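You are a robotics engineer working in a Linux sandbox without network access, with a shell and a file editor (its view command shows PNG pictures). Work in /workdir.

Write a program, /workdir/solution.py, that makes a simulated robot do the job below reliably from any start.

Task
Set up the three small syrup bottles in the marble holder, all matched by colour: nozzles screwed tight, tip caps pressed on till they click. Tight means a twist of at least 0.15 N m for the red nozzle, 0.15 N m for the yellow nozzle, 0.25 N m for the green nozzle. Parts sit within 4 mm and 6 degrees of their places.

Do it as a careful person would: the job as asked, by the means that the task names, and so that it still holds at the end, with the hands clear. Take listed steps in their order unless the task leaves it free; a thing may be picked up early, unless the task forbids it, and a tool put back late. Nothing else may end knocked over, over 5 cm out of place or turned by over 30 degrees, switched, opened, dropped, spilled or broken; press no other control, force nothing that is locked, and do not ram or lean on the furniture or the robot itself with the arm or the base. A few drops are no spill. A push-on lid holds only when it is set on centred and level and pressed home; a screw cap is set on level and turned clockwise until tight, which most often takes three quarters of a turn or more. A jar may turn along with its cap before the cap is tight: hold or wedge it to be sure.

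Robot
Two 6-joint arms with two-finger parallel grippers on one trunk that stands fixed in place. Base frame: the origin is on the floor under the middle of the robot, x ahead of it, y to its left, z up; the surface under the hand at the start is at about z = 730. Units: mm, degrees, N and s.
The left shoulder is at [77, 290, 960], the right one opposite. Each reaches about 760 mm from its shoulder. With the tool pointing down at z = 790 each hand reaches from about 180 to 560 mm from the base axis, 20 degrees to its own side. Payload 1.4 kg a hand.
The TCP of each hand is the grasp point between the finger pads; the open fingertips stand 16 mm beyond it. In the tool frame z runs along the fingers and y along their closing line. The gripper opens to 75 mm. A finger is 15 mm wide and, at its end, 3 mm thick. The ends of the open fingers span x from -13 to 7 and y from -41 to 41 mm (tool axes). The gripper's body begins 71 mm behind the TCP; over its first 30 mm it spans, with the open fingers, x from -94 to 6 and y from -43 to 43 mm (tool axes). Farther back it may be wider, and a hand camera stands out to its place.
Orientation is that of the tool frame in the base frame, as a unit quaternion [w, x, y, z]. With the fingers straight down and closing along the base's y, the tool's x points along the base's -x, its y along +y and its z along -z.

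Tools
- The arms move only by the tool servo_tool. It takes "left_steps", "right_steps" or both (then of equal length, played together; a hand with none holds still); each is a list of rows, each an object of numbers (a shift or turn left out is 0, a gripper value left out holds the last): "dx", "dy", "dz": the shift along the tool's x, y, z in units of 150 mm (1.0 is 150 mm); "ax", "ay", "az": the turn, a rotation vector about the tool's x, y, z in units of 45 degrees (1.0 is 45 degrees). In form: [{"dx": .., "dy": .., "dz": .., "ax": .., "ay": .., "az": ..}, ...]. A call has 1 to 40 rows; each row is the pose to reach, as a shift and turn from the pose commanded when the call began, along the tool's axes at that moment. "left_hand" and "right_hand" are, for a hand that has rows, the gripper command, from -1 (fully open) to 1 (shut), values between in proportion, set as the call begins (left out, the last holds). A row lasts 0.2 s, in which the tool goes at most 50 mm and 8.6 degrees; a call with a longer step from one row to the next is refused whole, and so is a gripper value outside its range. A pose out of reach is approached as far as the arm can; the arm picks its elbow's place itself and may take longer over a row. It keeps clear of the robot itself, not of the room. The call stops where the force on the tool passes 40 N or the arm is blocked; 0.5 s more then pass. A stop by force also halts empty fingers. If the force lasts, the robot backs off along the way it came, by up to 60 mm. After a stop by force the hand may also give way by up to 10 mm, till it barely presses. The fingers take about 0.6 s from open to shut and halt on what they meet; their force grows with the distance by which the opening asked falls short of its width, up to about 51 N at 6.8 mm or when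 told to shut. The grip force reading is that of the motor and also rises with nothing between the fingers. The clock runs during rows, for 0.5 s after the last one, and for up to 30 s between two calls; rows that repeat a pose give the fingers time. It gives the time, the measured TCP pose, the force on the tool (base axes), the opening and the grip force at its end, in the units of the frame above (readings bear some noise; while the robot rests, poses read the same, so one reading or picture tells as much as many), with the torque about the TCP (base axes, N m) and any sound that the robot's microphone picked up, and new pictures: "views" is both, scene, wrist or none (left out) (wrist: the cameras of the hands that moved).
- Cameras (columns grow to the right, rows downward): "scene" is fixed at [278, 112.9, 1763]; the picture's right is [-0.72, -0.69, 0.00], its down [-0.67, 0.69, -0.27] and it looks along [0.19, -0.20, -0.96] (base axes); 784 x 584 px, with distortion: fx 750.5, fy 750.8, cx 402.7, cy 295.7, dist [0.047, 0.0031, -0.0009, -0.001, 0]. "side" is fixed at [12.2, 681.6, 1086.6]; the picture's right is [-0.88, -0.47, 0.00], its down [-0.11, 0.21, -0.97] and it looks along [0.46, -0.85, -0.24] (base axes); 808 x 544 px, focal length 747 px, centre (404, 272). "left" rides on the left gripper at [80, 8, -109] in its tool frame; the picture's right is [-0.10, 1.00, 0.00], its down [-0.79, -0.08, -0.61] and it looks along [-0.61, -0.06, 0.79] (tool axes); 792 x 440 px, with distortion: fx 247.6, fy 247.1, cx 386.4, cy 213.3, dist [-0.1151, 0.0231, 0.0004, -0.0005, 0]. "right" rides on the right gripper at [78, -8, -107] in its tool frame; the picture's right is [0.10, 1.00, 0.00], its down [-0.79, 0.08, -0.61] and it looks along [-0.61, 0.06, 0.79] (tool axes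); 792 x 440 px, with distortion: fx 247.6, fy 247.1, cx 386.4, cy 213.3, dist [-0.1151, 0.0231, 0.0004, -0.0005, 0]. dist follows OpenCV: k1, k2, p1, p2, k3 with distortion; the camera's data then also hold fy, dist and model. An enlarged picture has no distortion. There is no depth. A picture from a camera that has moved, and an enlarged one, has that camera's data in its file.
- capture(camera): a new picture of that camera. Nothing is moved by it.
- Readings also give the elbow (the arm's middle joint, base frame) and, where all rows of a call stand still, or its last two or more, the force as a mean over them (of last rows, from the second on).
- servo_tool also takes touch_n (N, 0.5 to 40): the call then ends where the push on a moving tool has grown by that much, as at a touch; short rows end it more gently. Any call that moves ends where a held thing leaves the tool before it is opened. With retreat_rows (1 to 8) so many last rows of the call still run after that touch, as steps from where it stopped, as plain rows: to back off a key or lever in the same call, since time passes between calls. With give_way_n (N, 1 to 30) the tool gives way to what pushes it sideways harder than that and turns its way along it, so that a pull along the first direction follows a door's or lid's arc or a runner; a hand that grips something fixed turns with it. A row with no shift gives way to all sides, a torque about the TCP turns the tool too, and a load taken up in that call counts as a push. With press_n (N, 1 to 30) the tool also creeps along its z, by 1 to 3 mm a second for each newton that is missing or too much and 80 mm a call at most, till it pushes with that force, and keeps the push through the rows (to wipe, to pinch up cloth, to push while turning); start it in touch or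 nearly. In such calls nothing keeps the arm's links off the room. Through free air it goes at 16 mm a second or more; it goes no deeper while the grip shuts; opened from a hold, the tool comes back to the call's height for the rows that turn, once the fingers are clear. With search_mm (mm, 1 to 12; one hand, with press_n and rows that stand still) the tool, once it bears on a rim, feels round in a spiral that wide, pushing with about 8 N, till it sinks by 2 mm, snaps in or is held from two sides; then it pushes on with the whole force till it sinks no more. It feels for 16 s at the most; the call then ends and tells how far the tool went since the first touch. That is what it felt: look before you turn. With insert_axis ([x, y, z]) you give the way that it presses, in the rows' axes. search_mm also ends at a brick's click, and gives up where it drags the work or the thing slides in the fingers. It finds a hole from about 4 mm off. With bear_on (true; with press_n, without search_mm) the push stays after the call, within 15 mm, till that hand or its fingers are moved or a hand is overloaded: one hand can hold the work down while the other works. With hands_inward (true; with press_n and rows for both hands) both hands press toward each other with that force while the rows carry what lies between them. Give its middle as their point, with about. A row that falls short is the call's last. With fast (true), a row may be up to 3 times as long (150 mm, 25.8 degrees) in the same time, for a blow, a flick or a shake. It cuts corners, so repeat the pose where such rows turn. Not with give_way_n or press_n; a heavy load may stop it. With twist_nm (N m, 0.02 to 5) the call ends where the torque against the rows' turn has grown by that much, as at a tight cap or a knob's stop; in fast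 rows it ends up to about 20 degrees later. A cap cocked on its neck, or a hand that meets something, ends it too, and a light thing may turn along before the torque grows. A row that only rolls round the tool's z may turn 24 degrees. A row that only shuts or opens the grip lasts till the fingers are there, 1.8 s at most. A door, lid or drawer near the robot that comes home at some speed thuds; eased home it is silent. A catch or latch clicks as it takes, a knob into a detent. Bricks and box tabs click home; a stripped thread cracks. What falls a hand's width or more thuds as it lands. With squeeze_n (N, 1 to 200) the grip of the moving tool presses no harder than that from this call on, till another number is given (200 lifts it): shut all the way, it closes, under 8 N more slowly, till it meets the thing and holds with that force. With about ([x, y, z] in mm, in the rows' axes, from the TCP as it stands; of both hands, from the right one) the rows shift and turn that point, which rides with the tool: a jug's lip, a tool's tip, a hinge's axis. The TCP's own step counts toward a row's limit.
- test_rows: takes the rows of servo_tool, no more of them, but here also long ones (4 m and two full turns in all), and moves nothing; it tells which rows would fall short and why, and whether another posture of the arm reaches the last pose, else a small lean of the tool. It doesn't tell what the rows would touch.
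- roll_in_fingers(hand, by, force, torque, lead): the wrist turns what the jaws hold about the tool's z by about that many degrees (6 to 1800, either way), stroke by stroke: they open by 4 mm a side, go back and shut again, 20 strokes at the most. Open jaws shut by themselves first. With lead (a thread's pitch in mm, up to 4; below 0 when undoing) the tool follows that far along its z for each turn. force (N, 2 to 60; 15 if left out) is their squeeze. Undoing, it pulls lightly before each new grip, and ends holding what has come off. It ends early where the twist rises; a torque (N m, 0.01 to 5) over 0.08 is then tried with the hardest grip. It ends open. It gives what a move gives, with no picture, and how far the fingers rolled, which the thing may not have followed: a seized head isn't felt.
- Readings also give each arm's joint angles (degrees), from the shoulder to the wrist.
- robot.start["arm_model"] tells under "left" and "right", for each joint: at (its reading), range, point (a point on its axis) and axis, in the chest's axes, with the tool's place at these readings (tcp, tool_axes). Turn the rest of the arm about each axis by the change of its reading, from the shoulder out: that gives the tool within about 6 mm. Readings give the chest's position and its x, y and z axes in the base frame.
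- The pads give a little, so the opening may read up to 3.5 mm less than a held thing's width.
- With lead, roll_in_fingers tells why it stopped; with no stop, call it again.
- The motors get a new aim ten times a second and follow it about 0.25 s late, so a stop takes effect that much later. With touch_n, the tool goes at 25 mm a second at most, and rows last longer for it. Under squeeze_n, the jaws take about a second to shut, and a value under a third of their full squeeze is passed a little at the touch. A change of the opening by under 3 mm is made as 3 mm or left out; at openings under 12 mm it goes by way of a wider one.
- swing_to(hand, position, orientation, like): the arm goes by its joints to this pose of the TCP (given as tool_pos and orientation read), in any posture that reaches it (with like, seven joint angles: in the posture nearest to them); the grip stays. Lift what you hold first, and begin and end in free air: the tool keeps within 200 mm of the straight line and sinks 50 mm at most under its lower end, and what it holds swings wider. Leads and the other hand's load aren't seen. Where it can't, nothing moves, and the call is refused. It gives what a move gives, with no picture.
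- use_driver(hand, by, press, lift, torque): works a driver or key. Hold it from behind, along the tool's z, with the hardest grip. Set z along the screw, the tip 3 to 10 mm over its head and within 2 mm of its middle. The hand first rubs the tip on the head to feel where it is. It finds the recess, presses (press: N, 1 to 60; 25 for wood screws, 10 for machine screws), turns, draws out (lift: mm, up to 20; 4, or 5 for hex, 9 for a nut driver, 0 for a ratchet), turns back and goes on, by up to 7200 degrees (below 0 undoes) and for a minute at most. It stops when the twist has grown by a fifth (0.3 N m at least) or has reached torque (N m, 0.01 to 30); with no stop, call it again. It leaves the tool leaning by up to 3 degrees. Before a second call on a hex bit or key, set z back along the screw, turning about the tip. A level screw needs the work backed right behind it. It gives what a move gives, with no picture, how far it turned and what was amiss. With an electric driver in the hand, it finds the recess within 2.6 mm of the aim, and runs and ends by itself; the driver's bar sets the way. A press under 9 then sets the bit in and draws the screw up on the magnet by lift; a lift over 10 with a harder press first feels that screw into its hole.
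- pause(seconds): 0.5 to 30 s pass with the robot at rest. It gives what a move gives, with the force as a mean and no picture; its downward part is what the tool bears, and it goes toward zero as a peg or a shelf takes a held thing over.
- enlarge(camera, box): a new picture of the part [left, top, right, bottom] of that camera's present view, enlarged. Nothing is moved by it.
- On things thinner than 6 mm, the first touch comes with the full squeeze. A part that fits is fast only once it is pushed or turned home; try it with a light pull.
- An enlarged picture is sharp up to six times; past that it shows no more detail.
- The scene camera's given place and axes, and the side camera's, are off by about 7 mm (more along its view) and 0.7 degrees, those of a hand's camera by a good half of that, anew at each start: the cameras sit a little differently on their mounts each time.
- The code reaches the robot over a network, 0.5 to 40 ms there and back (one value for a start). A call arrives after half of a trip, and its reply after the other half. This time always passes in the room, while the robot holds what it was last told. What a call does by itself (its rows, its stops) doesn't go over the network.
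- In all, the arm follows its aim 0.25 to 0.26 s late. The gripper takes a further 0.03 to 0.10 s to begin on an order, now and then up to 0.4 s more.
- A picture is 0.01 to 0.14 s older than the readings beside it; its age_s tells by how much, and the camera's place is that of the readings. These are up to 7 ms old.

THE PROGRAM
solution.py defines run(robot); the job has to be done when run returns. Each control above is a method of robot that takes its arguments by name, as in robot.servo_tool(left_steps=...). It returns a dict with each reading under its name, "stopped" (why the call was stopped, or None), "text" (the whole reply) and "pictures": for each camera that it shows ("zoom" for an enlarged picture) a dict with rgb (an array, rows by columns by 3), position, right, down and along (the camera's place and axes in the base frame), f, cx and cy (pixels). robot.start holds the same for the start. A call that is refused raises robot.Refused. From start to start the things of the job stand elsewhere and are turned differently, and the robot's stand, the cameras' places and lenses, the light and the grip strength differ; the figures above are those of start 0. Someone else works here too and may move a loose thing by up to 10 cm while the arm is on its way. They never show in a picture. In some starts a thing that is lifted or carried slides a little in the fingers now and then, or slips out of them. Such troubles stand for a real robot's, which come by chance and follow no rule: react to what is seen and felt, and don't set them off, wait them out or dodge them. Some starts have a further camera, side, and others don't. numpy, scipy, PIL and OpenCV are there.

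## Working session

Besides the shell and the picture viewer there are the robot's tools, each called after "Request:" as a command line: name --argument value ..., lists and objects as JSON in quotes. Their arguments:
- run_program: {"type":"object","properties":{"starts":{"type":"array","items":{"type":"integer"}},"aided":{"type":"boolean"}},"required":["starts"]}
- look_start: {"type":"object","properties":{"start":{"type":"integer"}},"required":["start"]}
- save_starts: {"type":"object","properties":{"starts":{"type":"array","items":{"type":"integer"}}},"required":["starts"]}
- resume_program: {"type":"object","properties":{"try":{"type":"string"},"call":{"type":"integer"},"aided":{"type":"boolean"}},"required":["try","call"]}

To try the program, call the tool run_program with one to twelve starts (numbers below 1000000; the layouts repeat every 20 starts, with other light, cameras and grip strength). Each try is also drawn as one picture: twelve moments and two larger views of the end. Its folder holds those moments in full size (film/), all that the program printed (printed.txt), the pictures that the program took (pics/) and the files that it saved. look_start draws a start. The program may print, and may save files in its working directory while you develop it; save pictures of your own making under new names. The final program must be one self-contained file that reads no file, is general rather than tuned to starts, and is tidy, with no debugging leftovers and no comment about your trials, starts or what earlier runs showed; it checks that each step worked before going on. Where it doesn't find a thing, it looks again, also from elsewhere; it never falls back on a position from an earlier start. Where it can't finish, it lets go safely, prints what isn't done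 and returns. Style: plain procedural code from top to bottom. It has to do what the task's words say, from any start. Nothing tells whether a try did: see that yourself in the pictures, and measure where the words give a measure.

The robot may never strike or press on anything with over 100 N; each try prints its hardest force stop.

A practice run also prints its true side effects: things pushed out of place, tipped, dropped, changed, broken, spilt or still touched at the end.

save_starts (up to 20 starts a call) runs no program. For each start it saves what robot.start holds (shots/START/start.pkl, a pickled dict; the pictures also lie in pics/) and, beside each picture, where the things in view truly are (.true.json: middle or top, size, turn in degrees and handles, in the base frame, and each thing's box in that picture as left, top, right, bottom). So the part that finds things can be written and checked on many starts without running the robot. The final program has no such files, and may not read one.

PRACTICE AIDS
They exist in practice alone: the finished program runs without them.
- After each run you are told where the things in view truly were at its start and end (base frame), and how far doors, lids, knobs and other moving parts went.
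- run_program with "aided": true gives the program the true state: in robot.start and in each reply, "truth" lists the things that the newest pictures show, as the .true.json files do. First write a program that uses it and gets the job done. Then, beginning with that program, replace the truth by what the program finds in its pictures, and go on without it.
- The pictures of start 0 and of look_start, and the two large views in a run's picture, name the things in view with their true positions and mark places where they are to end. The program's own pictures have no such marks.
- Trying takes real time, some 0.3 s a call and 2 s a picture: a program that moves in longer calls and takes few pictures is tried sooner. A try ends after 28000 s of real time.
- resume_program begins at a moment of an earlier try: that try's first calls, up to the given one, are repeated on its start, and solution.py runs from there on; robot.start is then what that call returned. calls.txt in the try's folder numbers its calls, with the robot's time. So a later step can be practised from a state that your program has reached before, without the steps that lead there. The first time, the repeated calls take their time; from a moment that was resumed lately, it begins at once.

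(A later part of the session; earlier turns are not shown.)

View /workdir/dev/v.png

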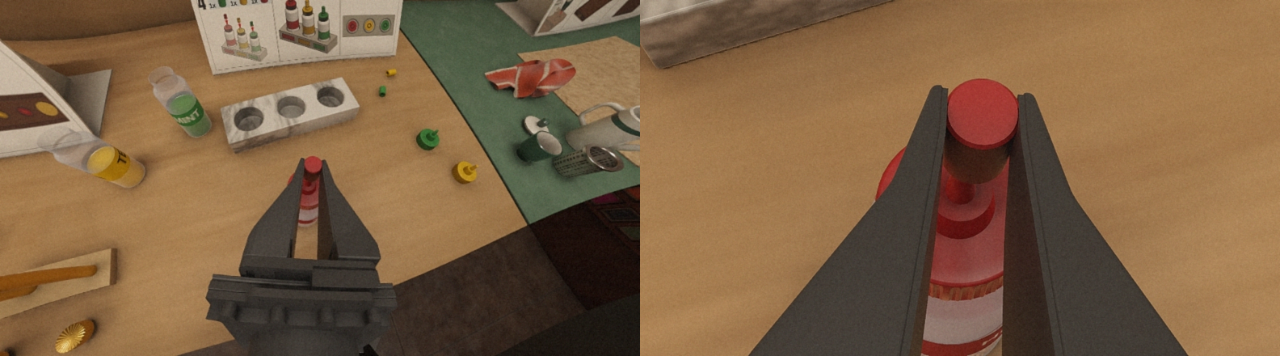

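```bash
cd /workdir && wc -l src/*.py
```

```text
  171 src/a_kin.py
  614 src/b_vis.py
  116 src/c_move.py
  233 src/d_plan.py
  168 src/e_grip.py
  203 src/f_act.py
  226 src/g_job.py
 1731 total
```

```bash
cd /workdir && cat src/a_kin.py src/c_move.py
```

```text
"""Set up the syrup set: nozzles screwed on, tip caps clicked on, bottles in their wells.

The hands lie several degrees from where they are read, so both arms are first calibrated
from their own pictures of the parts. Each bottle is then stood on a free spot, gets its
nozzle and its tip cap there, and goes into the well that bears its colour.
Units are mm and radians; a pose is a 4x4 matrix in the base frame.
"""
from contextlib import contextmanager
from functools import cache
from itertools import product, takewhile
from types import SimpleNamespace as Record

import cv2
import numpy as np

DEG = np.pi / 180
TABLE = 730.0
EX, EY, UP = np.eye(3)
HANDS = ("left", "right")
SIDE = {"left": -1, "right": 1}
COLOURS = ("red", "yellow", "green")
PARTS = [("holder", None)] + list(product(("nozzle", "bottle", "cap"), COLOURS))

world = Record()


class Trouble(Exception):
    """A step that did not work out; the text says what is wrong."""


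# ---------------------------------------------------------------- poses

def turn(vector):
    return cv2.Rodrigues(np.asarray(vector, float))[0]


def turn_vector(R):
    v = np.array([R[2, 1] - R[1, 2], R[0, 2] - R[2, 0], R[1, 0] - R[0, 1]]) / 2
    sine, cosine = np.linalg.norm(v), (np.trace(R) - 1) / 2
    if cosine < -0.99:
        return cv2.Rodrigues(np.ascontiguousarray(R))[0].ravel()
    return v * np.arctan2(sine, cosine) / max(sine, 1e-12)


def pose(R=np.eye(3), p=(0, 0, 0)):
    T = np.eye(4)
    T[:3, :3], T[:3, 3] = R, p
    return T


def spin(vector):
    return pose(turn(vector))


def shift(x, y, z):
    return pose(p=(x, y, z))


def inverse(T):
    return pose(T[:3, :3].T, -T[:3, :3].T @ T[:3, 3])


def apply(T, points):
    return np.asarray(points) @ T[:3, :3].T + T[:3, 3]


def nudged(T, step):
    """T shifted by step[:3] and turned about its own origin by step[3:]."""
    return pose(turn(step[3:]) @ T[:3, :3], T[:3, 3] + step[:3])


def step_between(A, B):
    return np.r_[B[:3, 3] - A[:3, 3], turn_vector(B[:3, :3] @ A[:3, :3].T)]


def turn_onto(a, b):
    """The least turn that takes the direction a to b."""
    axis = np.cross(a, b)
    return turn(axis * np.arctan2(length(axis), a @ b) / max(length(axis), 1e-12))


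def length(v):
    return float(np.linalg.norm(v))


# ---------------------------------------------------------------- arms

UPPER_ARM, FOREARM, FOREARM_RISE, WRIST, WRIST_MOTOR = 264.0, 245.0, 60.0, 74.0, 70.0
WRIST_TO_TCP = np.array([44.0, 0.0, 166.3])
CAMERA_BALL = np.array([89.0, 0.0, -118.0])
LIMITS = DEG * np.array([[-100, 100], [-60, 118], [24, 165], [-88, 88], [15, 165], [-118, 118]])
SAG = 0.006 * DEG
# An arm's calibration: joint offsets, shift and lean of its foot, shift and turn of its camera.
CALIBRATION_SD = np.r_[DEG * np.array([0.6, 0.6, 0.6, 3.5, 2.5, 3.5]), 12, 8, 5,
                       DEG * np.array([0.3, 1.0, 0.2]), 5, 3, 6, DEG * np.full(3, 0.4)]


def other_hand(hand):
    return HANDS[hand == "left"]


def foot(hand):
    return np.array([60.0, -300.0 * SIDE[hand], 960.1])


def links(hand, q):
    """The TCP's pose at joint angles q, and the ends of the forearm and of the wrist's motor."""
    s, fore = SIDE[hand], q[1] + q[2]
    out = np.array([np.cos(q[0]), s * np.sin(q[0]), 0])
    angles = np.array([q[1], fore - np.pi / 2, fore, fore + q[3], fore + q[3] - np.pi / 2])[:, None]
    sizes = np.array([UPPER_ARM, FOREARM_RISE, FOREARM, WRIST, WRIST_MOTOR])[:, None]
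    chain = foot(hand) + 20 * out + np.cumsum(sizes * (out * np.sin(angles) + UP * np.cos(angles)), 0)
    R = (turn(UP * s * q[0]) @ turn(EY * (fore + q[3]))
         @ turn(EX * s * (q[4] - np.pi / 2)) @ turn(UP * s * q[5]))
    return pose(R, chain[3] + R @ WRIST_TO_TCP), chain[1:]


def solve_arm(hand, T):
    """Joint angles that give the pose T; the elbow is left straight where it is too far."""
    s = SIDE[hand]
    w = T[:3, 3] - T[:3, :3] @ WRIST_TO_TCP - foot(hand)
    heading = np.arctan2(w[1], w[0])
    M = turn(-UP * heading) @ T[:3, :3]
    pitch = np.arctan2(M[0, 2], M[2, 2]) % (2 * np.pi)
    u, v = np.hypot(w[0], w[1]) - 20 - WRIST * np.sin(pitch), w[2] - WRIST * np.cos(pitch)
    lower = np.hypot(FOREARM, FOREARM_RISE)
    cosine = (u * u + v * v - UPPER_ARM ** 2 - lower ** 2) / (2 * UPPER_ARM * lower)
    bend = np.arccos(min(max(cosine, -1), 1))
    shoulder = np.arctan2(u, v) - np.arctan2(lower * np.sin(bend), UPPER_ARM + lower * np.cos(bend))
    elbow = bend + np.arctan2(FOREARM_RISE, FOREARM)
    return np.array([s * heading, shoulder, elbow, pitch - shoulder - elbow,
                     np.pi / 2 - s * np.arcsin(min(max(M[1, 2], -1), 1)),
                     s * np.arctan2(M[1, 0], M[1, 1])])


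def joint_errors(hand, q, calibration):
    """What the joints truly stand beyond their readings: offsets, and the hand's sag."""
    pitch, roll, yaw = q[1] + q[2] + q[3], q[4] - np.pi / 2, 56.0
    sag = [0, 0, 0, np.sin(pitch) * (WRIST + yaw * np.cos(roll)), np.cos(pitch) * yaw * np.sin(roll), 0]
    return calibration[:6] + SAG * np.array(sag)


def foot_error(hand, calibration):
    return nudged(shift(*foot(hand)), calibration[6:12]) @ shift(*-foot(hand))


def true_tool(hand, q, calibration=None):
    c = world.calibration[hand] if calibration is None else calibration
    return foot_error(hand, c) @ links(hand, q + joint_errors(hand, q, c))[0]


def true_mount(hand, calibration=None):
    c = world.calibration[hand] if calibration is None else calibration
    return nudged(world.mount[hand], c[12:])


def joints_for(hand, T):
    """The joint readings at which the tool truly stands at T."""
    c = world.calibration[hand]
    q = solve_arm(hand, inverse(foot_error(hand, c)) @ T)
    return q - joint_errors(hand, q - c[:6], c)


def leeway(hand, q):
    """How far an arm is from its joints' limits, in degrees; 2 mm from camera to trunk count as one."""
    both = np.array([q, q + world.calibration[hand][:6]])
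    x, _, z = apply(links(hand, q)[0], CAMERA_BALL)
    return min((both - LIMITS[:, 0]).min() / DEG, (LIMITS[:, 1] - both).min() / DEG,
               max(x - 178, z - 876) / 2, (x - 132) / 2)


# ---------------------------------------------------------------- talking to the robot

ROW_KEYS = ("dx", "dy", "dz", "ax", "ay", "az")


def order(control, **arguments):
    reply = getattr(world.robot, control)(**arguments)
    world.now.update(reply)
    return reply


def read_pose(hand):
    w, *v = world.now[hand + "_orientation"]
    R = turn(2 * np.arctan2(length(v), w) * np.array(v) / max(length(v), 1e-9))
    return pose(R, world.now[hand + "_tool_pos"])


def joints(hand):
    return solve_arm(hand, read_pose(hand))


def tool(hand):
    """Where a hand's TCP truly is."""
    return true_tool(hand, joints(hand))


def gap_of(hand):
    return world.now[hand + "_finger_gap"]


def line(A, B, stride=35.0, swing=7 * DEG, about=(0, 0, 0)):
    """Poses from A to B between which the tool's point about goes straight."""
    pivot = shift(*about)
    step = step_between(A @ pivot, B @ pivot)
    reach = length(step[:3]) + length(step[3:]) * length(about)
    n = int(np.ceil(max(reach / stride, length(step[3:]) / swing, 1)))
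    return [nudged(A @ pivot, step * k / n) @ inverse(pivot) for k in range(1, n + 1)]


def joint_line(hand, q):
    start = joints(hand)
    n = int(np.ceil(max(abs(q - start).max() / (4 * DEG), abs(q - start).sum() / (8 * DEG), 1)))
    return [true_tool(hand, start + (q - start) * k / n) for k in range(1, n + 1)]


def send(hand, aims, **options):
    """Commands these poses, as the motors read them, and tells why the hand was stopped, if it was."""
    rows = []
    for aim in aims:
        rows += line(rows[-1] if rows else world.aim[hand], aim, 48, 8.4 * DEG)
    while rows:
        back = inverse(world.aim[hand])
        steps = [step_between(np.eye(4), back @ row) for row in rows[:40]]
        steps = list(takewhile(lambda step: length(step[3:]) < 160 * DEG, steps))
        listed = [dict(zip(ROW_KEYS, map(float, np.r_[step[:3] / 150, step[3:] / (45 * DEG)]))) for step in steps]
        stopped = order("servo_tool", **{hand + "_steps": listed}, **options)["stopped"]
        world.aim[hand], rows = read_pose(hand) if stopped else rows[len(steps) - 1], rows[len(steps):]
        if stopped:
            return stopped
    return None


def bear(hand, poses, **options):
    """Takes a hand through true poses, keeping up whatever push it already exerts."""
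    lead = step_between(read_pose(hand), world.aim[hand])
    return send(hand, [nudged(links(hand, joints_for(hand, T))[0], lead) for T in poses], **options)


def follow(hand, poses, **options):
    """Takes a hand that presses on nothing through true poses."""
    world.aim[hand] = read_pose(hand)
    return bear(hand, poses, **options)


def relax(hand):
    """Takes back the push of a hand, which would otherwise dart ahead when it lets go."""
    send(hand, [read_pose(hand)])


def move(hand, T, stride=20):
    if follow(hand, line(tool(hand), T, stride)):
        raise Trouble(f"the {hand} hand was stopped: {world.now['stopped']}")


def settle(hand, T, tolerance=1.0, tries=4):
    """Moves to T, corrects what the soft joints leave over, and gives the distance that remains."""
    for attempt in range(tries + 1):
        error = step_between(tool(hand), T)
        if attempt == tries or length(error[:3]) < tolerance and length(error[3:]) < 0.8 * DEG:
            return length(error[:3])
        move(hand, T)


def set_gap(hand, gap, squeeze=200):
    order("servo_tool", squeeze_n=squeeze, **{hand + "_steps": [{}], hand + "_hand": 1 - 2 * gap / 75})
    return gap_of(hand)


def take_look(hand):
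    return make_look(hand, order("capture", camera=hand)["pictures"][hand])


def zoom_on(hand, points):
    """An enlarged look of a hand's camera that takes in these points, or None if it can't."""
    lens = world.lens[hand]
    seen = apply(inverse(tool(hand) @ true_mount(hand)), points)
    seen = seen[(seen[:, 2] > 20) & (np.hypot(*flat(seen).T) < 1.8)]
    if len(seen) == 0:
        return None
    pixels, size = to_pixels(lens, flat(seen)), np.array(lens.rgb.shape[1::-1])
    half = size / 2 * np.clip(((np.ptp(pixels, axis=0) + 16) / size).max(), 1 / 6, 0.8)
    middle = np.clip((pixels.min(0) + pixels.max(0)) / 2, half, size - half)
    corners = [int(v) for v in np.r_[middle - half + 0.5, middle + half]]
    return make_look(hand, order("enlarge", camera=hand, box=corners)["pictures"]["zoom"])
```

```bash
cd /workdir && cat src/b_vis.py
```

```text
# ---------------------------------------------------------------- shapes

# Convex pieces of the round parts as (radius, height) profiles; a cap's hole is at its low end.
PROFILES = {
    "nozzle": [[(19.7, 0), (19.7, 14.2), (18.6, 15.3)], [(8.3, 15.3), (7.0, 25.6)],
               [(3.3, 25.6), (2.2, 38.6)]],
    "cap": [[(7.0, -10), (7.0, 9.6), (6.6, 10)]],
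    "bottle": [[(23.5, 0), (23.5, 96), (16.0, 107)], [(16.0, 107), (16.0, 120)]],
}
# The same parts roughly, as cylinders (radius, bottom, top).
CYLINDERS = {"nozzle": [(19.7, 0, 15.3), (8.0, 15.3, 25.6), (3.3, 25.6, 38.6)], "cap": [(7, -10, 10)],
             "bottle": [(23.5, 0, 102), (16, 102, 120)]}
LABEL = [(23.65, 34.8), (23.65, 65.0)]
HOLDER_HALF, HOLDER_HEIGHT, HOLDER_RIM = (115.0, 38.0), 36.0, 34.0
NECK_TOP, NOZZLE_SEAT, NOZZLE_TIP, CAP_SEAT, WELL_FLOOR, PITCH = 120.0, 107.6, 38.6, 35.6, 6.0, 3.0
WELL_RADIUS, WELLS = 24.3, {"red": -74.0, "yellow": 0.0, "green": 74.0}
# Straight stretches of a finger's outline, as (x, distance out from the pad, z), and their outer side.
FINGER_LINES = [((7.5, 2.9, 10.4), (7.5, 6.3, -8.6), (0, 1, 0)), ((7.5, 9.55, -19.6), (7.5, 15.85, -34.6), (0, 1, 0)),
                ((3.5, 0, 13.85), (-2.5, 0, 13.85), (0, 0, 1)), ((-6.7, 0, 11.1), (-15, 0, 1.9), (-1, 0, 1))]
# Convex pieces of a finger, as (x, thickness, z).
FINGER_PIECES = [[(7, 2.5, 15.5), (-5, 2.5, 15.5), (7, 7, -12), (-27, 7, -12)],
                 [(7, 7, -12), (-27, 7, -12), (7, 23, -48), (-60, 20, -38), (7, 25, -70),
                  (-60, 25, -70)],
                 [(-60, 20, -38), (-94, 23, -52), (-94, 23, -62), (-60, 25, -70)]]
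ANGLES = np.arange(48) * np.pi / 24


def circle(radius, z, angles):
    """Points of a level circle, their tangents and their outward directions."""
    c, s = np.cos(angles), np.sin(angles)
    out = np.array([c, s, 0 * c]).T
    return radius * out + z * UP, np.array([-s, c, 0 * c]).T, out


def segment(a, b, outward, spacing):
    a, b = np.array(a, float), np.array(b, float)
    n = int(length(b - a) / spacing)
    return (a + (b - a) * (np.arange(n)[:, None] + 0.5) / max(n, 1),
            np.tile((b - a) / length(b - a), (n, 1)), np.tile(outward, (n, 1)))


def joined(parts):
    return [np.vstack(column) for column in zip(*parts)]


def revolved(profile):
    return np.vstack([circle(r, z, ANGLES[::2])[0] for r, z in profile])


def box(xs, ys, zs):
    return np.array(list(product(xs, ys, zs)), float)


SOLIDS = {kind: [revolved(profile) for profile in PROFILES[kind]] for kind in PROFILES}
SYRUP = revolved([(23.5, 0), (23.5, 65.0)])
SOLIDS["holder"] = [box(*[(-half, half) for half in HOLDER_HALF], (0, HOLDER_HEIGHT))]


@cache
def finger_solids(gap):
    pieces = [np.array([(x, s * (gap / 2 + k * w), z) for x, w, z in piece for k in (0, 1)])
              for s in (-1, 1) for piece in FINGER_PIECES]
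    return pieces + [box((-94, 7), (-45, 45), (-57, -90))]


def flat(points):
    """Points in a camera's frame, projected onto its plane at unit distance."""
    return points[..., :2] / np.maximum(points[..., 2:], 1.0)


def within(corners, xy, margin=0.0):
    hull = cv2.convexHull(np.float32(corners))[:, 0].astype(float)
    edge = np.roll(hull, -1, 0) - hull
    normal = np.c_[edge[:, 1], -edge[:, 0]] / (np.hypot(*edge.T)[:, None] + 1e-12)
    return (xy @ normal.T - (hull * normal).sum(1)).max(-1) < margin


def is_hidden(pieces, xy, margin):
    hidden = np.zeros(len(xy), bool)
    for piece in pieces if len(xy) else ():
        corners = flat(piece)
        if (corners.min(0) - margin < xy.max(0)).all() and (corners.max(0) + margin > xy.min(0)).all():
            hidden |= within(corners, xy, margin)
    return hidden


def silhouette(profile, eye, band=False):
    """The outline of a round piece seen from eye; of a band, that of its outer face."""
    distance, heading = np.hypot(eye[0], eye[1]), np.arctan2(eye[1], eye[0])
    corners = np.array([(0, profile[0][1])] + profile + [(0, profile[-1][1])], float)
    run = np.diff(corners, axis=0)
    normal = np.c_[run[:, 1], -run[:, 0]] / np.hypot(*run.T)[:, None]
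    facing = (normal[:, :1] * (distance * np.cos(ANGLES) - corners[:-1, :1])
              + normal[:, 1:] * (eye[2] - corners[:-1, 1:]) > 0)
    parts = []
    for k in range(1, len(corners) - 1):
        keep = facing[1] if band else facing[k - 1] != facing[k]
        keep = keep & (np.arange(len(ANGLES)) % max(1, int(10 / corners[k, 0])) == 0)
        points, tangents, out = circle(*corners[k], ANGLES[keep] + heading)
        mean = normal[k - 1] + normal[k]
        parts.append((points, tangents, UP * mean[1] + out * mean[0] * (not band)))
    for k in range(1, len(corners) - 2):
        cosine = (corners[k, 0] - normal[k, 1] * (eye[2] - corners[k, 1]) / normal[k, 0]) / distance
        for sign in (-1, 1) if abs(cosine) < 1 else ():
            out = turn(UP * (heading + sign * np.arccos(cosine))) @ EX
            ends = [r * out + z * UP for r, z in corners[k:k + 2]]
            parts.append(segment(*ends, normal[k, 0] * out + normal[k, 1] * UP, 2.0))
    return joined(parts)


def contour(thing, seen_as):
    """Points, tangents and outward directions of the edges that a thing shows to a camera."""
    eye = inverse(seen_as)[:3, 3]
    if thing.kind == "fingers":
        half = EY * thing.look.gap / 2
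        return joined([segment((a + half) * m, (b + half) * m, out * m, 1.0) for a, b, out in FINGER_LINES
                       for m in np.array([[1, 1, 1], [1, -1, 1]])])
    if thing.kind == "holder":
        x, y = HOLDER_HALF
        parts = [segment((8 - x, s * y, HOLDER_RIM), (x - 8, s * y, HOLDER_RIM), s * EY, 8) for s in (-1, 1)]
        parts += [segment((s * x, 8 - y, HOLDER_RIM), (s * x, y - 8, HOLDER_RIM), s * EX, 6) for s in (-1, 1)]
        points, tangents, out = circle(WELL_RADIUS, HOLDER_RIM, ANGLES[::2])
        return joined(parts + [(points + EX * at, tangents, -out) for at in WELLS.values()])
    if thing.kind == "bottle":
        return silhouette(LABEL, eye, band=True)
    parts = []
    for k, profile in enumerate(PROFILES[thing.kind]):
        part = silhouette(profile, eye)
        others = [apply(seen_as, solid) for j, solid in enumerate(SOLIDS[thing.kind]) if j != k]
        keep = ~is_hidden(others, flat(apply(seen_as, part[0])), 0.8 / length(eye))
        parts.append([column[keep] for column in part])
    return joined(parts)


# ---------------------------------------------------------------- pictures

HUES = {"red": (1, 0), "green": (-1, 0), "yellow": (0, -1)}
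EDGE_INSET = 0.2
# How far a part may be from where it is thought to be, along and about the axes of its pose's frame.
STANDING_SD = np.array([40, 40, 0.3, 0.002, 0.002, 1e-4])
LYING_SD = np.array([40, 40, 0.3, 0.002, 0.002, 1.0])
HELD_SD = np.array([2.0, 0.3, 2.0, 0.005, 0.1, 0.005])
MOUNTED_SD = np.array([40, 40, 1.0, 0.002, 0.002, 1e-4])
FIXED_SD = np.full(6, 1e-4)
HAND_SD = np.r_[np.full(3, 0.7), np.full(3, 0.12 * DEG)]


def given_pose(picture):
    u, _, v = np.linalg.svd(np.array([picture["right"], picture["down"], picture["along"]]).T)
    return pose(u @ v, picture["position"])


def make_look(hand, picture):
    """A picture of a hand's camera, in colours relative to the table's wood, and where it was taken."""
    look = Record(hand=hand, gap=gap_of(hand), slack=np.zeros(6),
                  q=solve_arm(hand, given_pose(picture) @ inverse(world.mount[hand])),
                  f=np.array([picture["f"], picture.get("fy", picture["f"])]),
                  centre=np.array([picture["cx"], picture["cy"]]) - 0.5,
                  distortion=picture.get("dist", np.zeros(5)),
                  rgb=cv2.GaussianBlur(picture["rgb"].astype(np.float32), (0, 0), 0.7))
    place_camera(look)
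    if hand not in world.wood:
        pixels, inside = locate(look, box(np.arange(330, 600, 6), np.arange(-220, 220, 6), [TABLE]))
        world.wood[hand] = np.median(sample(look.rgb, pixels[inside]), 0)
    look.rgb /= world.wood[hand]
    return look


def place_camera(look):
    look.tool = nudged(true_tool(look.hand, look.q), look.slack)
    look.eye = look.tool @ true_mount(look.hand)
    look.view = inverse(look.eye)
    return look.eye


def to_pixels(look, xy):
    k1, k2, p1, p2, k3 = look.distortion
    x, y = xy[..., 0], xy[..., 1]
    r2 = x * x + y * y
    gain = 1 + r2 * (k1 + r2 * (k2 + r2 * k3))
    return look.centre + look.f * np.stack([x * gain + 2 * p1 * x * y + p2 * (r2 + 2 * x * x),
                                            y * gain + p1 * (r2 + 2 * y * y) + 2 * p2 * x * y], -1)


def in_frame(look, pixels):
    return ((pixels > 0) & (pixels < np.array(look.rgb.shape[1::-1]) - 1)).all(-1)


def locate(look, points):
    """The pixels of points in the base frame, and which of them lie in the picture."""
    seen = apply(look.view, points)
    pixels = to_pixels(look, flat(seen))
    return pixels, in_frame(look, pixels) & (seen[..., 2] > 20)


def rays_through(look, pixels):
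    xy = (pixels - look.centre) / look.f
    for _ in range(10):
        xy = xy + (pixels - to_pixels(look, xy)) / look.f
    return np.c_[xy, np.ones(len(xy))]


def ground_points(eye, rays, height):
    """Where a camera's rays come down to a height above the table."""
    rays = rays @ eye[:3, :3].T
    return eye[:2, 3] + rays[:, :2] * (TABLE + height - eye[2, 3]) / np.minimum(rays[:, 2:], -1e-3)


def sample(image, pixels):
    grid = np.clip(pixels, -1e4, 1e4).astype(np.float32)
    if grid.size == 0:
        return np.zeros(grid.shape[:-1] + image.shape[2:], np.float32)
    if grid.ndim == 2:
        return sample(image, grid[None])[0]
    return cv2.remap(image, grid, None, cv2.INTER_LINEAR, borderMode=cv2.BORDER_REPLICATE)


def chroma(rgb):
    """How much redder and how much bluer than the table's wood, whatever the brightness."""
    logs = np.log(rgb + 0.07)
    return np.stack([logs[..., 0] - logs[..., 1], logs[..., 2] - logs[..., 1]], -1)


def is_coloured(rgb, colour):
    red, blue = np.moveaxis(chroma(rgb), -1, 0)
    if colour == "red":
        return (red > 0.25) & (blue > -0.3)
    if colour == "green":
        return (red < -0.36) & (blue < -0.35 * red)
    return (blue < -0.24) & (abs(red) < 0.12 - 0.3 * blue)


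def is_wood(rgb):
    red, blue = np.moveaxis(chroma(rgb), -1, 0)
    return (abs(red) < 0.13) & (abs(blue + 0.6 * red) < 0.13) & (rgb[..., 1] > 0.4)


def likeness(rgb, thing):
    """A measure that falls where a line across a thing's edge leaves the thing."""
    if thing.kind == "fingers":
        return -0.5 * np.log(rgb[..., :2].mean(-1) + 0.07)
    if thing.kind == "holder":
        return np.log(rgb[..., 2] + 0.07)
    strength = np.tanh(chroma(rgb) @ HUES[thing.colour] / 1.2)
    return strength - (thing.kind == "bottle") * 0.3 * np.log(rgb.mean(-1) + 0.07) * (strength > 0.15)


def is_lying(at):
    return abs(at[2, 2]) < 0.95


def new_thing(kind, colour, at, hand=None, sd=None):
    """A part; its pose is in the base frame, or relative to the hand or to the part that bears it."""
    if sd is None:
        sd = LYING_SD if kind == "holder" or is_lying(at) else STANDING_SD
    return Record(kind=kind, colour=colour, at=at, hand=hand, bearer=None, sd=sd, fit=0.0, shown=0)


def name_of(thing):
    return thing.kind if thing.colour is None else f"{thing.colour} {thing.kind}"


def root_of(thing):
    return thing if thing.bearer is None else root_of(thing.bearer)


def stack_of(thing):
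    """A part and all the parts that are fixed to it."""
    return [thing] + [other for other in world.things.values() if other.bearer is thing]


def place_of(thing, looks=()):
    """A thing's pose in the base frame."""
    if thing.bearer is not None:
        return place_of(thing.bearer, looks) @ thing.at
    if thing.hand is None:
        return thing.at
    own = [look.tool for look in looks if look.hand == thing.hand]
    return (own[0] if own else tool(thing.hand)) @ thing.at


def distance_to(thing, points):
    """How far points in the base frame lie outside a thing."""
    local = apply(inverse(place_of(thing)), points)
    if thing.kind == "holder":
        excess = [abs(local - UP * HOLDER_HEIGHT / 2) - (*HOLDER_HALF, HOLDER_HEIGHT / 2)]
    else:
        radius = np.hypot(local[..., 0], local[..., 1])
        excess = [np.stack([radius - r, abs(local[..., 2] - (low + high) / 2) - (high - low) / 2], -1)
                  for r, low, high in CYLINDERS[thing.kind]]
    return np.min([np.linalg.norm(np.maximum(e, 0), axis=-1) + np.minimum(e.max(-1), 0) for e in excess], 0)


def blockers(look, thing, looks=()):
    """The corners, in a camera's frame, of the pieces that may hide a thing from it."""
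    if thing.kind == "fingers":
        return []
    T = place_of(thing, looks)
    bodies = [(look.tool, finger_solids(round(look.gap)))]
    mate = other_hand(look.hand)
    if length((tool(mate) - T)[:3, 3]) < 150:
        bodies.append((tool(mate), finger_solids(round(gap_of(mate)))))
    for other in world.things.values():
        at = place_of(other, looks)
        nearer = length((at - look.eye)[:3, 3]) < length((T - look.eye)[:3, 3])
        if name_of(other) != name_of(thing) and (nearer or thing.kind == "holder"):
            bodies.append((at, SOLIDS[other.kind]))
    pieces = [apply(look.view @ at, solid) for at, solids in bodies for solid in solids]
    return [piece for piece in pieces if piece[:, 2].min() > 5]


def find_edges(look, thing, seen_as, reach, pieces):
    """Looks for a thing's edges up to reach (mm) to either side of where they are expected."""
    points, tangents, outward = contour(thing, seen_as)
    R, f = seen_as[:3, :3], look.f[0]
    seen = apply(seen_as, points)
    xy = flat(seen)
    along = flat(seen + 0.01 * tangents @ R.T) - xy
    normal = np.c_[along[:, 1], -along[:, 0]] / (np.hypot(*along.T)[:, None] + 1e-15)
    normal *= np.sign(((flat(seen + 0.01 * outward @ R.T) - xy) * normal).sum(1))[:, None]
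    scale = f / max(length(seen_as[:3, 3]), 60)
    span = max(reach * scale, 2.5)
    step = max(0.6, span / 14)
    width = max(2, round(max(2.0, 0.45 * scale) / step))
    half = int(span / step) + width + 1
    offsets = np.arange(-half, half + 1) * step / f
    pixels = to_pixels(look, xy[:, None] + offsets[:, None] * normal[:, None])
    shown = (seen[:, 2] > 25) & (np.hypot(*xy.T) < 1.9) & in_frame(look, pixels).all(1)
    shown &= ~is_hidden(pieces, xy, 0.02)
    points, xy, normal, rgb = points[shown], xy[shown], normal[shown], sample(look.rgb, pixels[shown])
    rows, spots = np.arange(len(xy)), np.arange(width + 1, 2 * half - width)
    sums = np.c_[np.zeros(len(xy)), np.cumsum(likeness(rgb, thing), 1)]
    inner = (sums[:, spots] - sums[:, spots - width]) / width
    drop = inner - (sums[:, spots + width + 1] - sums[:, spots + 1]) / width
    best = (drop * (1 - 0.4 * ((spots - half) * step / span) ** 2)).argmax(1)
    found = (drop[rows, best] > 0.07) & (best > 0) & (best < len(spots) - 1)
    if thing.kind != "holder":
        found &= inner[rows, best] > 0.12
    across = rgb[rows[:, None], spots[best][:, None] + np.arange(-width - 1, width + 2)]
    contrast = across[:, :1] - across[:, -1:]
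    share = ((across - across[:, -1:]) * contrast).sum(2) / ((contrast ** 2).sum(2) + 1e-9)
    edge = offsets[spots[best]] + ((np.clip(share, 0, 1).sum(1) - width - 1.5) * step + EDGE_INSET) / f
    return Record(points=points[found], normal=normal[found], shown=len(xy), scale=scale,
                  level=((xy * normal).sum(1) + edge)[found])


def adjust(looks, things, reaches, loose=(), hands=()):
    """Fits the things' poses, the places of the loose looks and the hands' calibrations to edges.

    Each thing's fit becomes the share of its edges in view that lie where they should.
    """
    starts = [thing.at for thing in things]
    priors = [CALIBRATION_SD] * len(hands) + [HAND_SD] * len(loose) + [thing.sd for thing in things]
    sd, cuts = np.concatenate(priors), np.cumsum([len(prior) for prior in priors])[:-1]
    x = np.concatenate([world.calibration[hand] for hand in hands] + [look.slack for look in loose]
                       + [np.zeros(6)] * len(things))

    def poses(values):
        parts = np.split(values.copy(), cuts)
        world.calibration.update(zip(hands, parts))
        for look, slack in zip(loose, parts[len(hands):]):
            look.slack = slack
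            place_camera(look)
        for thing, start, step in zip(things, starts, parts[-len(things):]):
            thing.at = nudged(start, step)
        return np.array([look.eye for look in looks] + [place_of(thing, looks) for thing in things])

    back = np.linalg.inv(poses(x))
    moves = np.array([(poses(x + step) @ back - np.eye(4)) / step.sum() for step in np.diag(sd * 1e-5)])
    slopes = moves[:, :, (0, 1, 2, 2, 0, 1), (3, 3, 3, 1, 2, 0)].transpose(1, 2, 0)
    for reach in reaches:
        bodies, pairs = poses(x), []
        for (i, look), (j, thing) in product(enumerate(looks), enumerate(things, len(looks))):
            if thing.kind != "fingers" or thing.look is look:
                pairs.append((i, j, find_edges(look, thing, look.view @ bodies[j], reach,
                                               blockers(look, thing, looks))))
        for _ in range(3):
            bodies = poses(x)
            weight, pull = np.diag(sd ** -2), -x / sd ** 2
            for i, j, edges in pairs:
                points, look = apply(bodies[j], edges.points), looks[i]
                seen = apply(look.view, points)
                edges.miss = ((flat(seen) * edges.normal).sum(1) - edges.level) * look.f[0]
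                slope = np.c_[edges.normal, -(edges.normal * flat(seen)).sum(1)] / seen[:, 2:]
                slope = look.f[0] * slope @ look.view[:3, :3]
                jacobian, chain = np.c_[slope, np.cross(points, slope)], slopes[j] - slopes[i]
                spread = max(0.35, reach * edges.scale / 6)
                trust = 0.3 * min(1, edges.scale) / (spread ** 2 + edges.miss ** 2)
                weight += chain.T @ (jacobian.T * trust @ jacobian) @ chain
                pull -= chain.T @ (jacobian.T @ (trust * edges.miss))
            x = x + np.linalg.solve(weight, pull)
    poses(x)
    for j, thing in enumerate(things, len(looks)):
        own = [edges for _, k, edges in pairs if k == j]
        hits = sum((abs(edges.miss) < 0.55 + 0.25 * edges.scale).sum() for edges in own)
        thing.shown = sum(edges.shown for edges in own)
        thing.fit = hits / max(thing.shown, 20)


# ---------------------------------------------------------------- finding the parts

# The height of a part's patch of colour, and the least and the greatest area of it.
PATCHES = {"bottle": (42, 250, 9000), "nozzle": (9, 600, 3200), "cap": (7, 70, 750)}
CELL = 5.0
CHART_X, CHART_Y = np.arange(120, 900, CELL), np.arange(-650, 650, CELL)
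CHART_SPOTS = box(CHART_X, CHART_Y, [TABLE]).reshape(len(CHART_X), -1, 3)


def colour_patches(look, colour, wood_share=0.15):
    """The rays round each patch of a colour that has at least this share of wood about it."""
    mask = cv2.morphologyEx(np.uint8(is_coloured(look.rgb, colour)), cv2.MORPH_CLOSE, np.ones((3, 3)))
    patches = []
    for outline in cv2.findContours(mask, cv2.RETR_EXTERNAL, cv2.CHAIN_APPROX_NONE)[0]:
        out = outline[:, 0] - outline[:, 0].mean(0)
        around = outline[:, 0] + out * (0.2 + 3 / (np.hypot(*out.T)[:, None] + 1e-6))
        if len(outline) >= 10 and is_wood(sample(look.rgb, around)).mean() >= wood_share:
            patches.append(rays_through(look, cv2.convexHull(outline)[:, 0]))
    return patches


def likely_places(look, patches, kind):
    """The middles of the patches that have about the size of a part and lie on the bench."""
    height, least, most = PATCHES[kind]
    moments = [cv2.moments(np.float32(ground_points(look.eye, rays, height))) for rays in patches]
    places = [np.array([m["m10"], m["m01"]]) / m["m00"] for m in moments if least < m["m00"] < most]
    return [p for p in places if 130 < p[0] < 830 and abs(p[1]) < 580]


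def agree_roughly(looks):
    """Finds calibrations under which the patches of colour fall together on the table."""
    spots = []
    for (i, look), (c, colour) in product(enumerate(looks), enumerate(COLOURS)):
        patches = colour_patches(look, colour, 0.55)
        for k, kind in enumerate(("cap", "nozzle")):
            for x, y in likely_places(look, patches, kind):
                spots.append((i, 2 * c + k, *apply(look.view, (x, y, TABLE + 8))))
    spots = np.array(spots).reshape(-1, 5)
    origin, sort = spots[:, 0], spots[:, 1]

    def gaps(hands, x):
        """The offsets between like spots of different looks; x is in standard deviations."""
        world.calibration.update(zip(hands, x.reshape(len(hands), -1) * CALIBRATION_SD))
        own = [i for i, look in enumerate(looks) if look.hand in hands]
        points = np.vstack([ground_points(place_camera(looks[i]), spots[origin == i, 2:], 8) for i in own])
        a, b = origin[np.isin(origin, own)], sort[np.isin(origin, own)]
        first, second = np.nonzero((a[:, None] < a) & (b[:, None] == b))
        return points[first] - points[second]

    def closeness(offsets, spread):
        return np.exp(-(offsets ** 2).sum(1) / (2 * spread ** 2))

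    def refine(hands, x, spreads):
        for spread in spreads:
            offsets = gaps(hands, x)
            slope = np.stack([(gaps(hands, x + step) - offsets).ravel() * 1e3 for step in np.eye(len(x)) * 1e-3])
            for _ in range(4):
                trust = slope * np.repeat(closeness(offsets, spread), 2) / spread ** 2
                step = np.linalg.solve(trust @ slope.T + np.eye(len(x)), -trust @ offsets.ravel() - x)
                x, offsets = x + step, offsets + (step @ slope).reshape(-1, 2)
        return closeness(gaps(hands, x), 6).sum() - 0.2 * x @ x, x

    trials = np.zeros((9 ** 3, len(CALIBRATION_SD)))
    trials[:, 3:6] = box(*[np.linspace(-2.6, 2.6, 9)] * 3)
    found = []
    for hand in HANDS:
        best = sorted(trials, key=lambda x: 0.3 * x @ x - closeness(gaps([hand], x), 18).sum())[:5]
        found.append(max((refine([hand], x, (20, 12, 7)) for x in best), key=lambda result: result[0])[1])
    refine(HANDS, np.concatenate(found), (30, 18, 10, 6, 4))


def cover(look, thing):
    """How much of a thing's outline is filled with its colour, less the colour around it."""
    seen_as = look.view @ place_of(thing, [look])
    body = apply(seen_as, SYRUP if thing.kind == "bottle" else SOLIDS[thing.kind][0])
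    if body[:, 2].min() < 25:
        return None
    corners, rim = flat(body), 3 / length(seen_as[:3, 3])
    xy = np.stack(np.meshgrid(*np.linspace(corners.min(0) - 3 * rim, corners.max(0) + 3 * rim, 20).T), -1)
    xy = xy.reshape(-1, 2)
    pixels = to_pixels(look, xy)
    shown = in_frame(look, pixels) & (np.hypot(*xy.T) < 1.9) & ~is_hidden(blockers(look, thing, [look]), xy, 0.02)
    inside, around = within(corners, xy), ~within(corners, xy, rim)
    if (shown & inside).sum() < 0.6 * inside.sum() or not (shown & around).any():
        return None
    coloured = is_coloured(sample(look.rgb, pixels), thing.colour)
    return coloured[shown & inside].mean() - 2 * coloured[shown & around].mean()


def mean_cover(looks, thing):
    covers = [c for c in (cover(look, thing) for look in looks) if c is not None]
    return sum(max(c, 0) for c in covers) / (len(covers) + 0.3)


def resting_poses(kind, x, y):
    if kind != "cap":
        return [shift(x, y, TABLE)]
    return [shift(x, y, TABLE + 10)] + [shift(x, y, TABLE + 7) @ spin(UP * heading) @ spin(EY * np.pi / 2)
                                        for heading in ANGLES[:24:4]]


def detect(looks, kind, colour):
    """The part of this kind and colour that best explains the pictures, or None."""
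    places = []
    for look in looks:
        for p in likely_places(look, colour_patches(look, colour), kind):
            if all(length(p - known) > 5 for known in places):
                places.append(p)
    guesses = [[new_thing(kind, colour, at) for at in resting_poses(kind, *p)] for p in places]
    best, best_score = None, 0.25
    for options in sorted(guesses, key=lambda options: -mean_cover(looks, options[0]))[:3]:
        for thing in options[:1] + sorted(options[1:], key=lambda option: -mean_cover(looks, option))[:2]:
            adjust(looks, [thing], (4, 2, 1.5) if kind == "cap" else (8, 4, 2, 1.5))
            score = thing.fit * np.sqrt(mean_cover(looks, thing))
            if score > best_score:
                best, best_score = thing, score
        if best_score > 0.6:
            break
    return best


def detect_holder(looks):
    """The holder is the best match of a pale bar with three darker wells, seen from above."""
    cell = 4.0
    grid = np.stack(np.meshgrid(np.arange(200, 850, cell), np.arange(-400, 450, cell),
                                [TABLE + HOLDER_RIM], indexing="ij"), -1)[:, :, 0]
    total, count = np.zeros(grid.shape[:2]), np.full(grid.shape[:2], 0.01)
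    for look in looks:
        pixels, inside = locate(look, grid)
        pale = np.log(sample(look.rgb, pixels)[..., 2] + 0.07)
        total, count = total + np.clip(pale, -0.1, 0.6) * inside, count + inside
    paleness, best = np.float32(total / count), (0, None)
    offsets = np.stack(np.meshgrid(*[np.arange(-34, 35) * cell] * 2, indexing="ij"), -1)
    for heading in np.arange(0, 180, 4) * DEG:
        local = offsets @ turn(UP * heading)[:2, :2]
        beyond = (abs(local) - HOLDER_HALF).max(-1)
        wells = np.min([np.hypot(local[..., 0] - x, local[..., 1]) for x in WELLS.values()], 0) < WELL_RADIUS
        top, around = (beyond < 0) & ~wells, (beyond > 2) & (beyond < 16)
        pattern = top / top.sum() - 0.5 * wells / wells.sum() - 0.5 * around / around.sum()
        match = cv2.filter2D(paleness, -1, np.float32(pattern))
        x, y, _ = grid[np.unravel_index(match.argmax(), match.shape)]
        if match.max() > best[0]:
            best = match.max(), pose(turn(UP * heading), (x, y, TABLE))
    if best[1] is None:
        return None
    holder = new_thing("holder", None, best[1])
    adjust(looks, [holder], (8, 4, 2, 2))
    return holder if holder.fit > 0.25 else None


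def label_evidence(looks, holder):
    """Above zero where the holder's colour labels are on the side that its pose puts them."""
    evidence = 0.0
    for look, sign, (colour, x) in product(looks, (1, -1), WELLS.items()):
        eye = apply(inverse(holder.at), look.eye[:3, 3])
        spots = box(sign * (x + np.arange(-22, 23, 4)), [-sign * HOLDER_HALF[1]], (11, 15, 19, 23))
        slant = -sign * (eye[1] - spots[0, 1]) / length(eye - spots.mean(0))
        points = apply(holder.at, spots)
        pixels, shown = locate(look, points)
        shown &= ~is_hidden(blockers(look, holder, looks), flat(apply(look.view, points)), 0.02)
        if slant > 0.12 and shown.any():
            coloured = is_coloured(sample(look.rgb, pixels[shown]), colour)
            evidence += sign * slant * shown.mean() * (coloured.mean() - 0.2)
    return evidence


def hole_evidence(looks, cap):
    """Above zero where a cap's hole is at the end that its pose puts it."""
    evidence, T = 0.0, place_of(cap, looks)
    for look, sign in product(looks, (1, -1)):
        eye = apply(inverse(T), look.eye[:3, 3])
        slant = (-sign * eye[2] - 10) / length(eye)
        points = apply(T, np.vstack([circle(r, -10 * sign, ANGLES[::4])[0] for r in (1.8, 5.5)]))
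        pixels, shown = locate(look, points)
        shown &= ~is_hidden(blockers(look, cap, looks), flat(apply(look.view, points)), 0.0)
        hole_size = 8 * slant * look.f[0] / length(eye)
        if slant > 0.15 and hole_size > 2 and shown[:12].sum() > 5 and shown[12:].sum() > 3:
            light = np.log(sample(look.rgb, pixels).max(1) + 0.05)
            darker = np.median(light[12:][shown[12:]]) - np.median(light[:12][shown[:12]])
            evidence += sign * min(hole_size / 8, 2) ** 2 * np.clip(darker / 0.12 - 1, -1, 1)
    return evidence


def make_sense_of(sights, finger_looks):
    """Calibrates both arms from the pictures, and finds all the parts in them."""
    world.things = {}
    agree_roughly(sights)
    fingers = [new_thing("fingers", None, np.eye(4), look.hand, FIXED_SD) for look in finger_looks]
    for thing, look in zip(fingers, finger_looks):
        thing.look = look
    for wanted, reaches in ((PARTS[:4], (8, 5, 3, 2, 1.5)), (PARTS, (3, 1.5)), (PARTS, (1.5,))):
        for kind, colour in wanted:
            if (kind, colour) not in world.things or world.things[kind, colour].fit < 0.6:
                thing = detect_holder(sights) if kind == "holder" else detect(sights, kind, colour)
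                if thing:
                    world.things[kind, colour] = thing
        adjust(sights + finger_looks, list(world.things.values()) + fingers, reaches,
               sights + finger_looks, HANDS)


def chart_table(sights):
    """Guesses the height of all that is no part of the job from where the table isn't bare."""
    bare = np.zeros(CHART_SPOTS.shape[:2], bool)
    for look in sights:
        mat = (chroma(look.rgb)[..., 0] < -0.18) & (look.rgb[..., 1] > 0.6)
        pixels, inside = locate(look, CHART_SPOTS)
        bare |= inside & (sample(cv2.erode(np.float32(is_wood(look.rgb) | mat), np.ones((3, 3))), pixels) > 0.9)
    bare = cv2.medianBlur(np.uint8(bare), 5) > 0
    for thing in world.things.values():
        bare |= distance_to(thing, CHART_SPOTS) < 22
    taken = ~bare & ((np.cumsum(bare, 0) > 0) | (CHART_X[:, None] > 340))
    inset = CELL * cv2.distanceTransform(np.uint8(taken), cv2.DIST_L2, 3)
    world.bare, world.chart = bare, np.minimum(3 * inset + 30 * taken, np.where(CHART_X < 540, 110, 330)[:, None])
```

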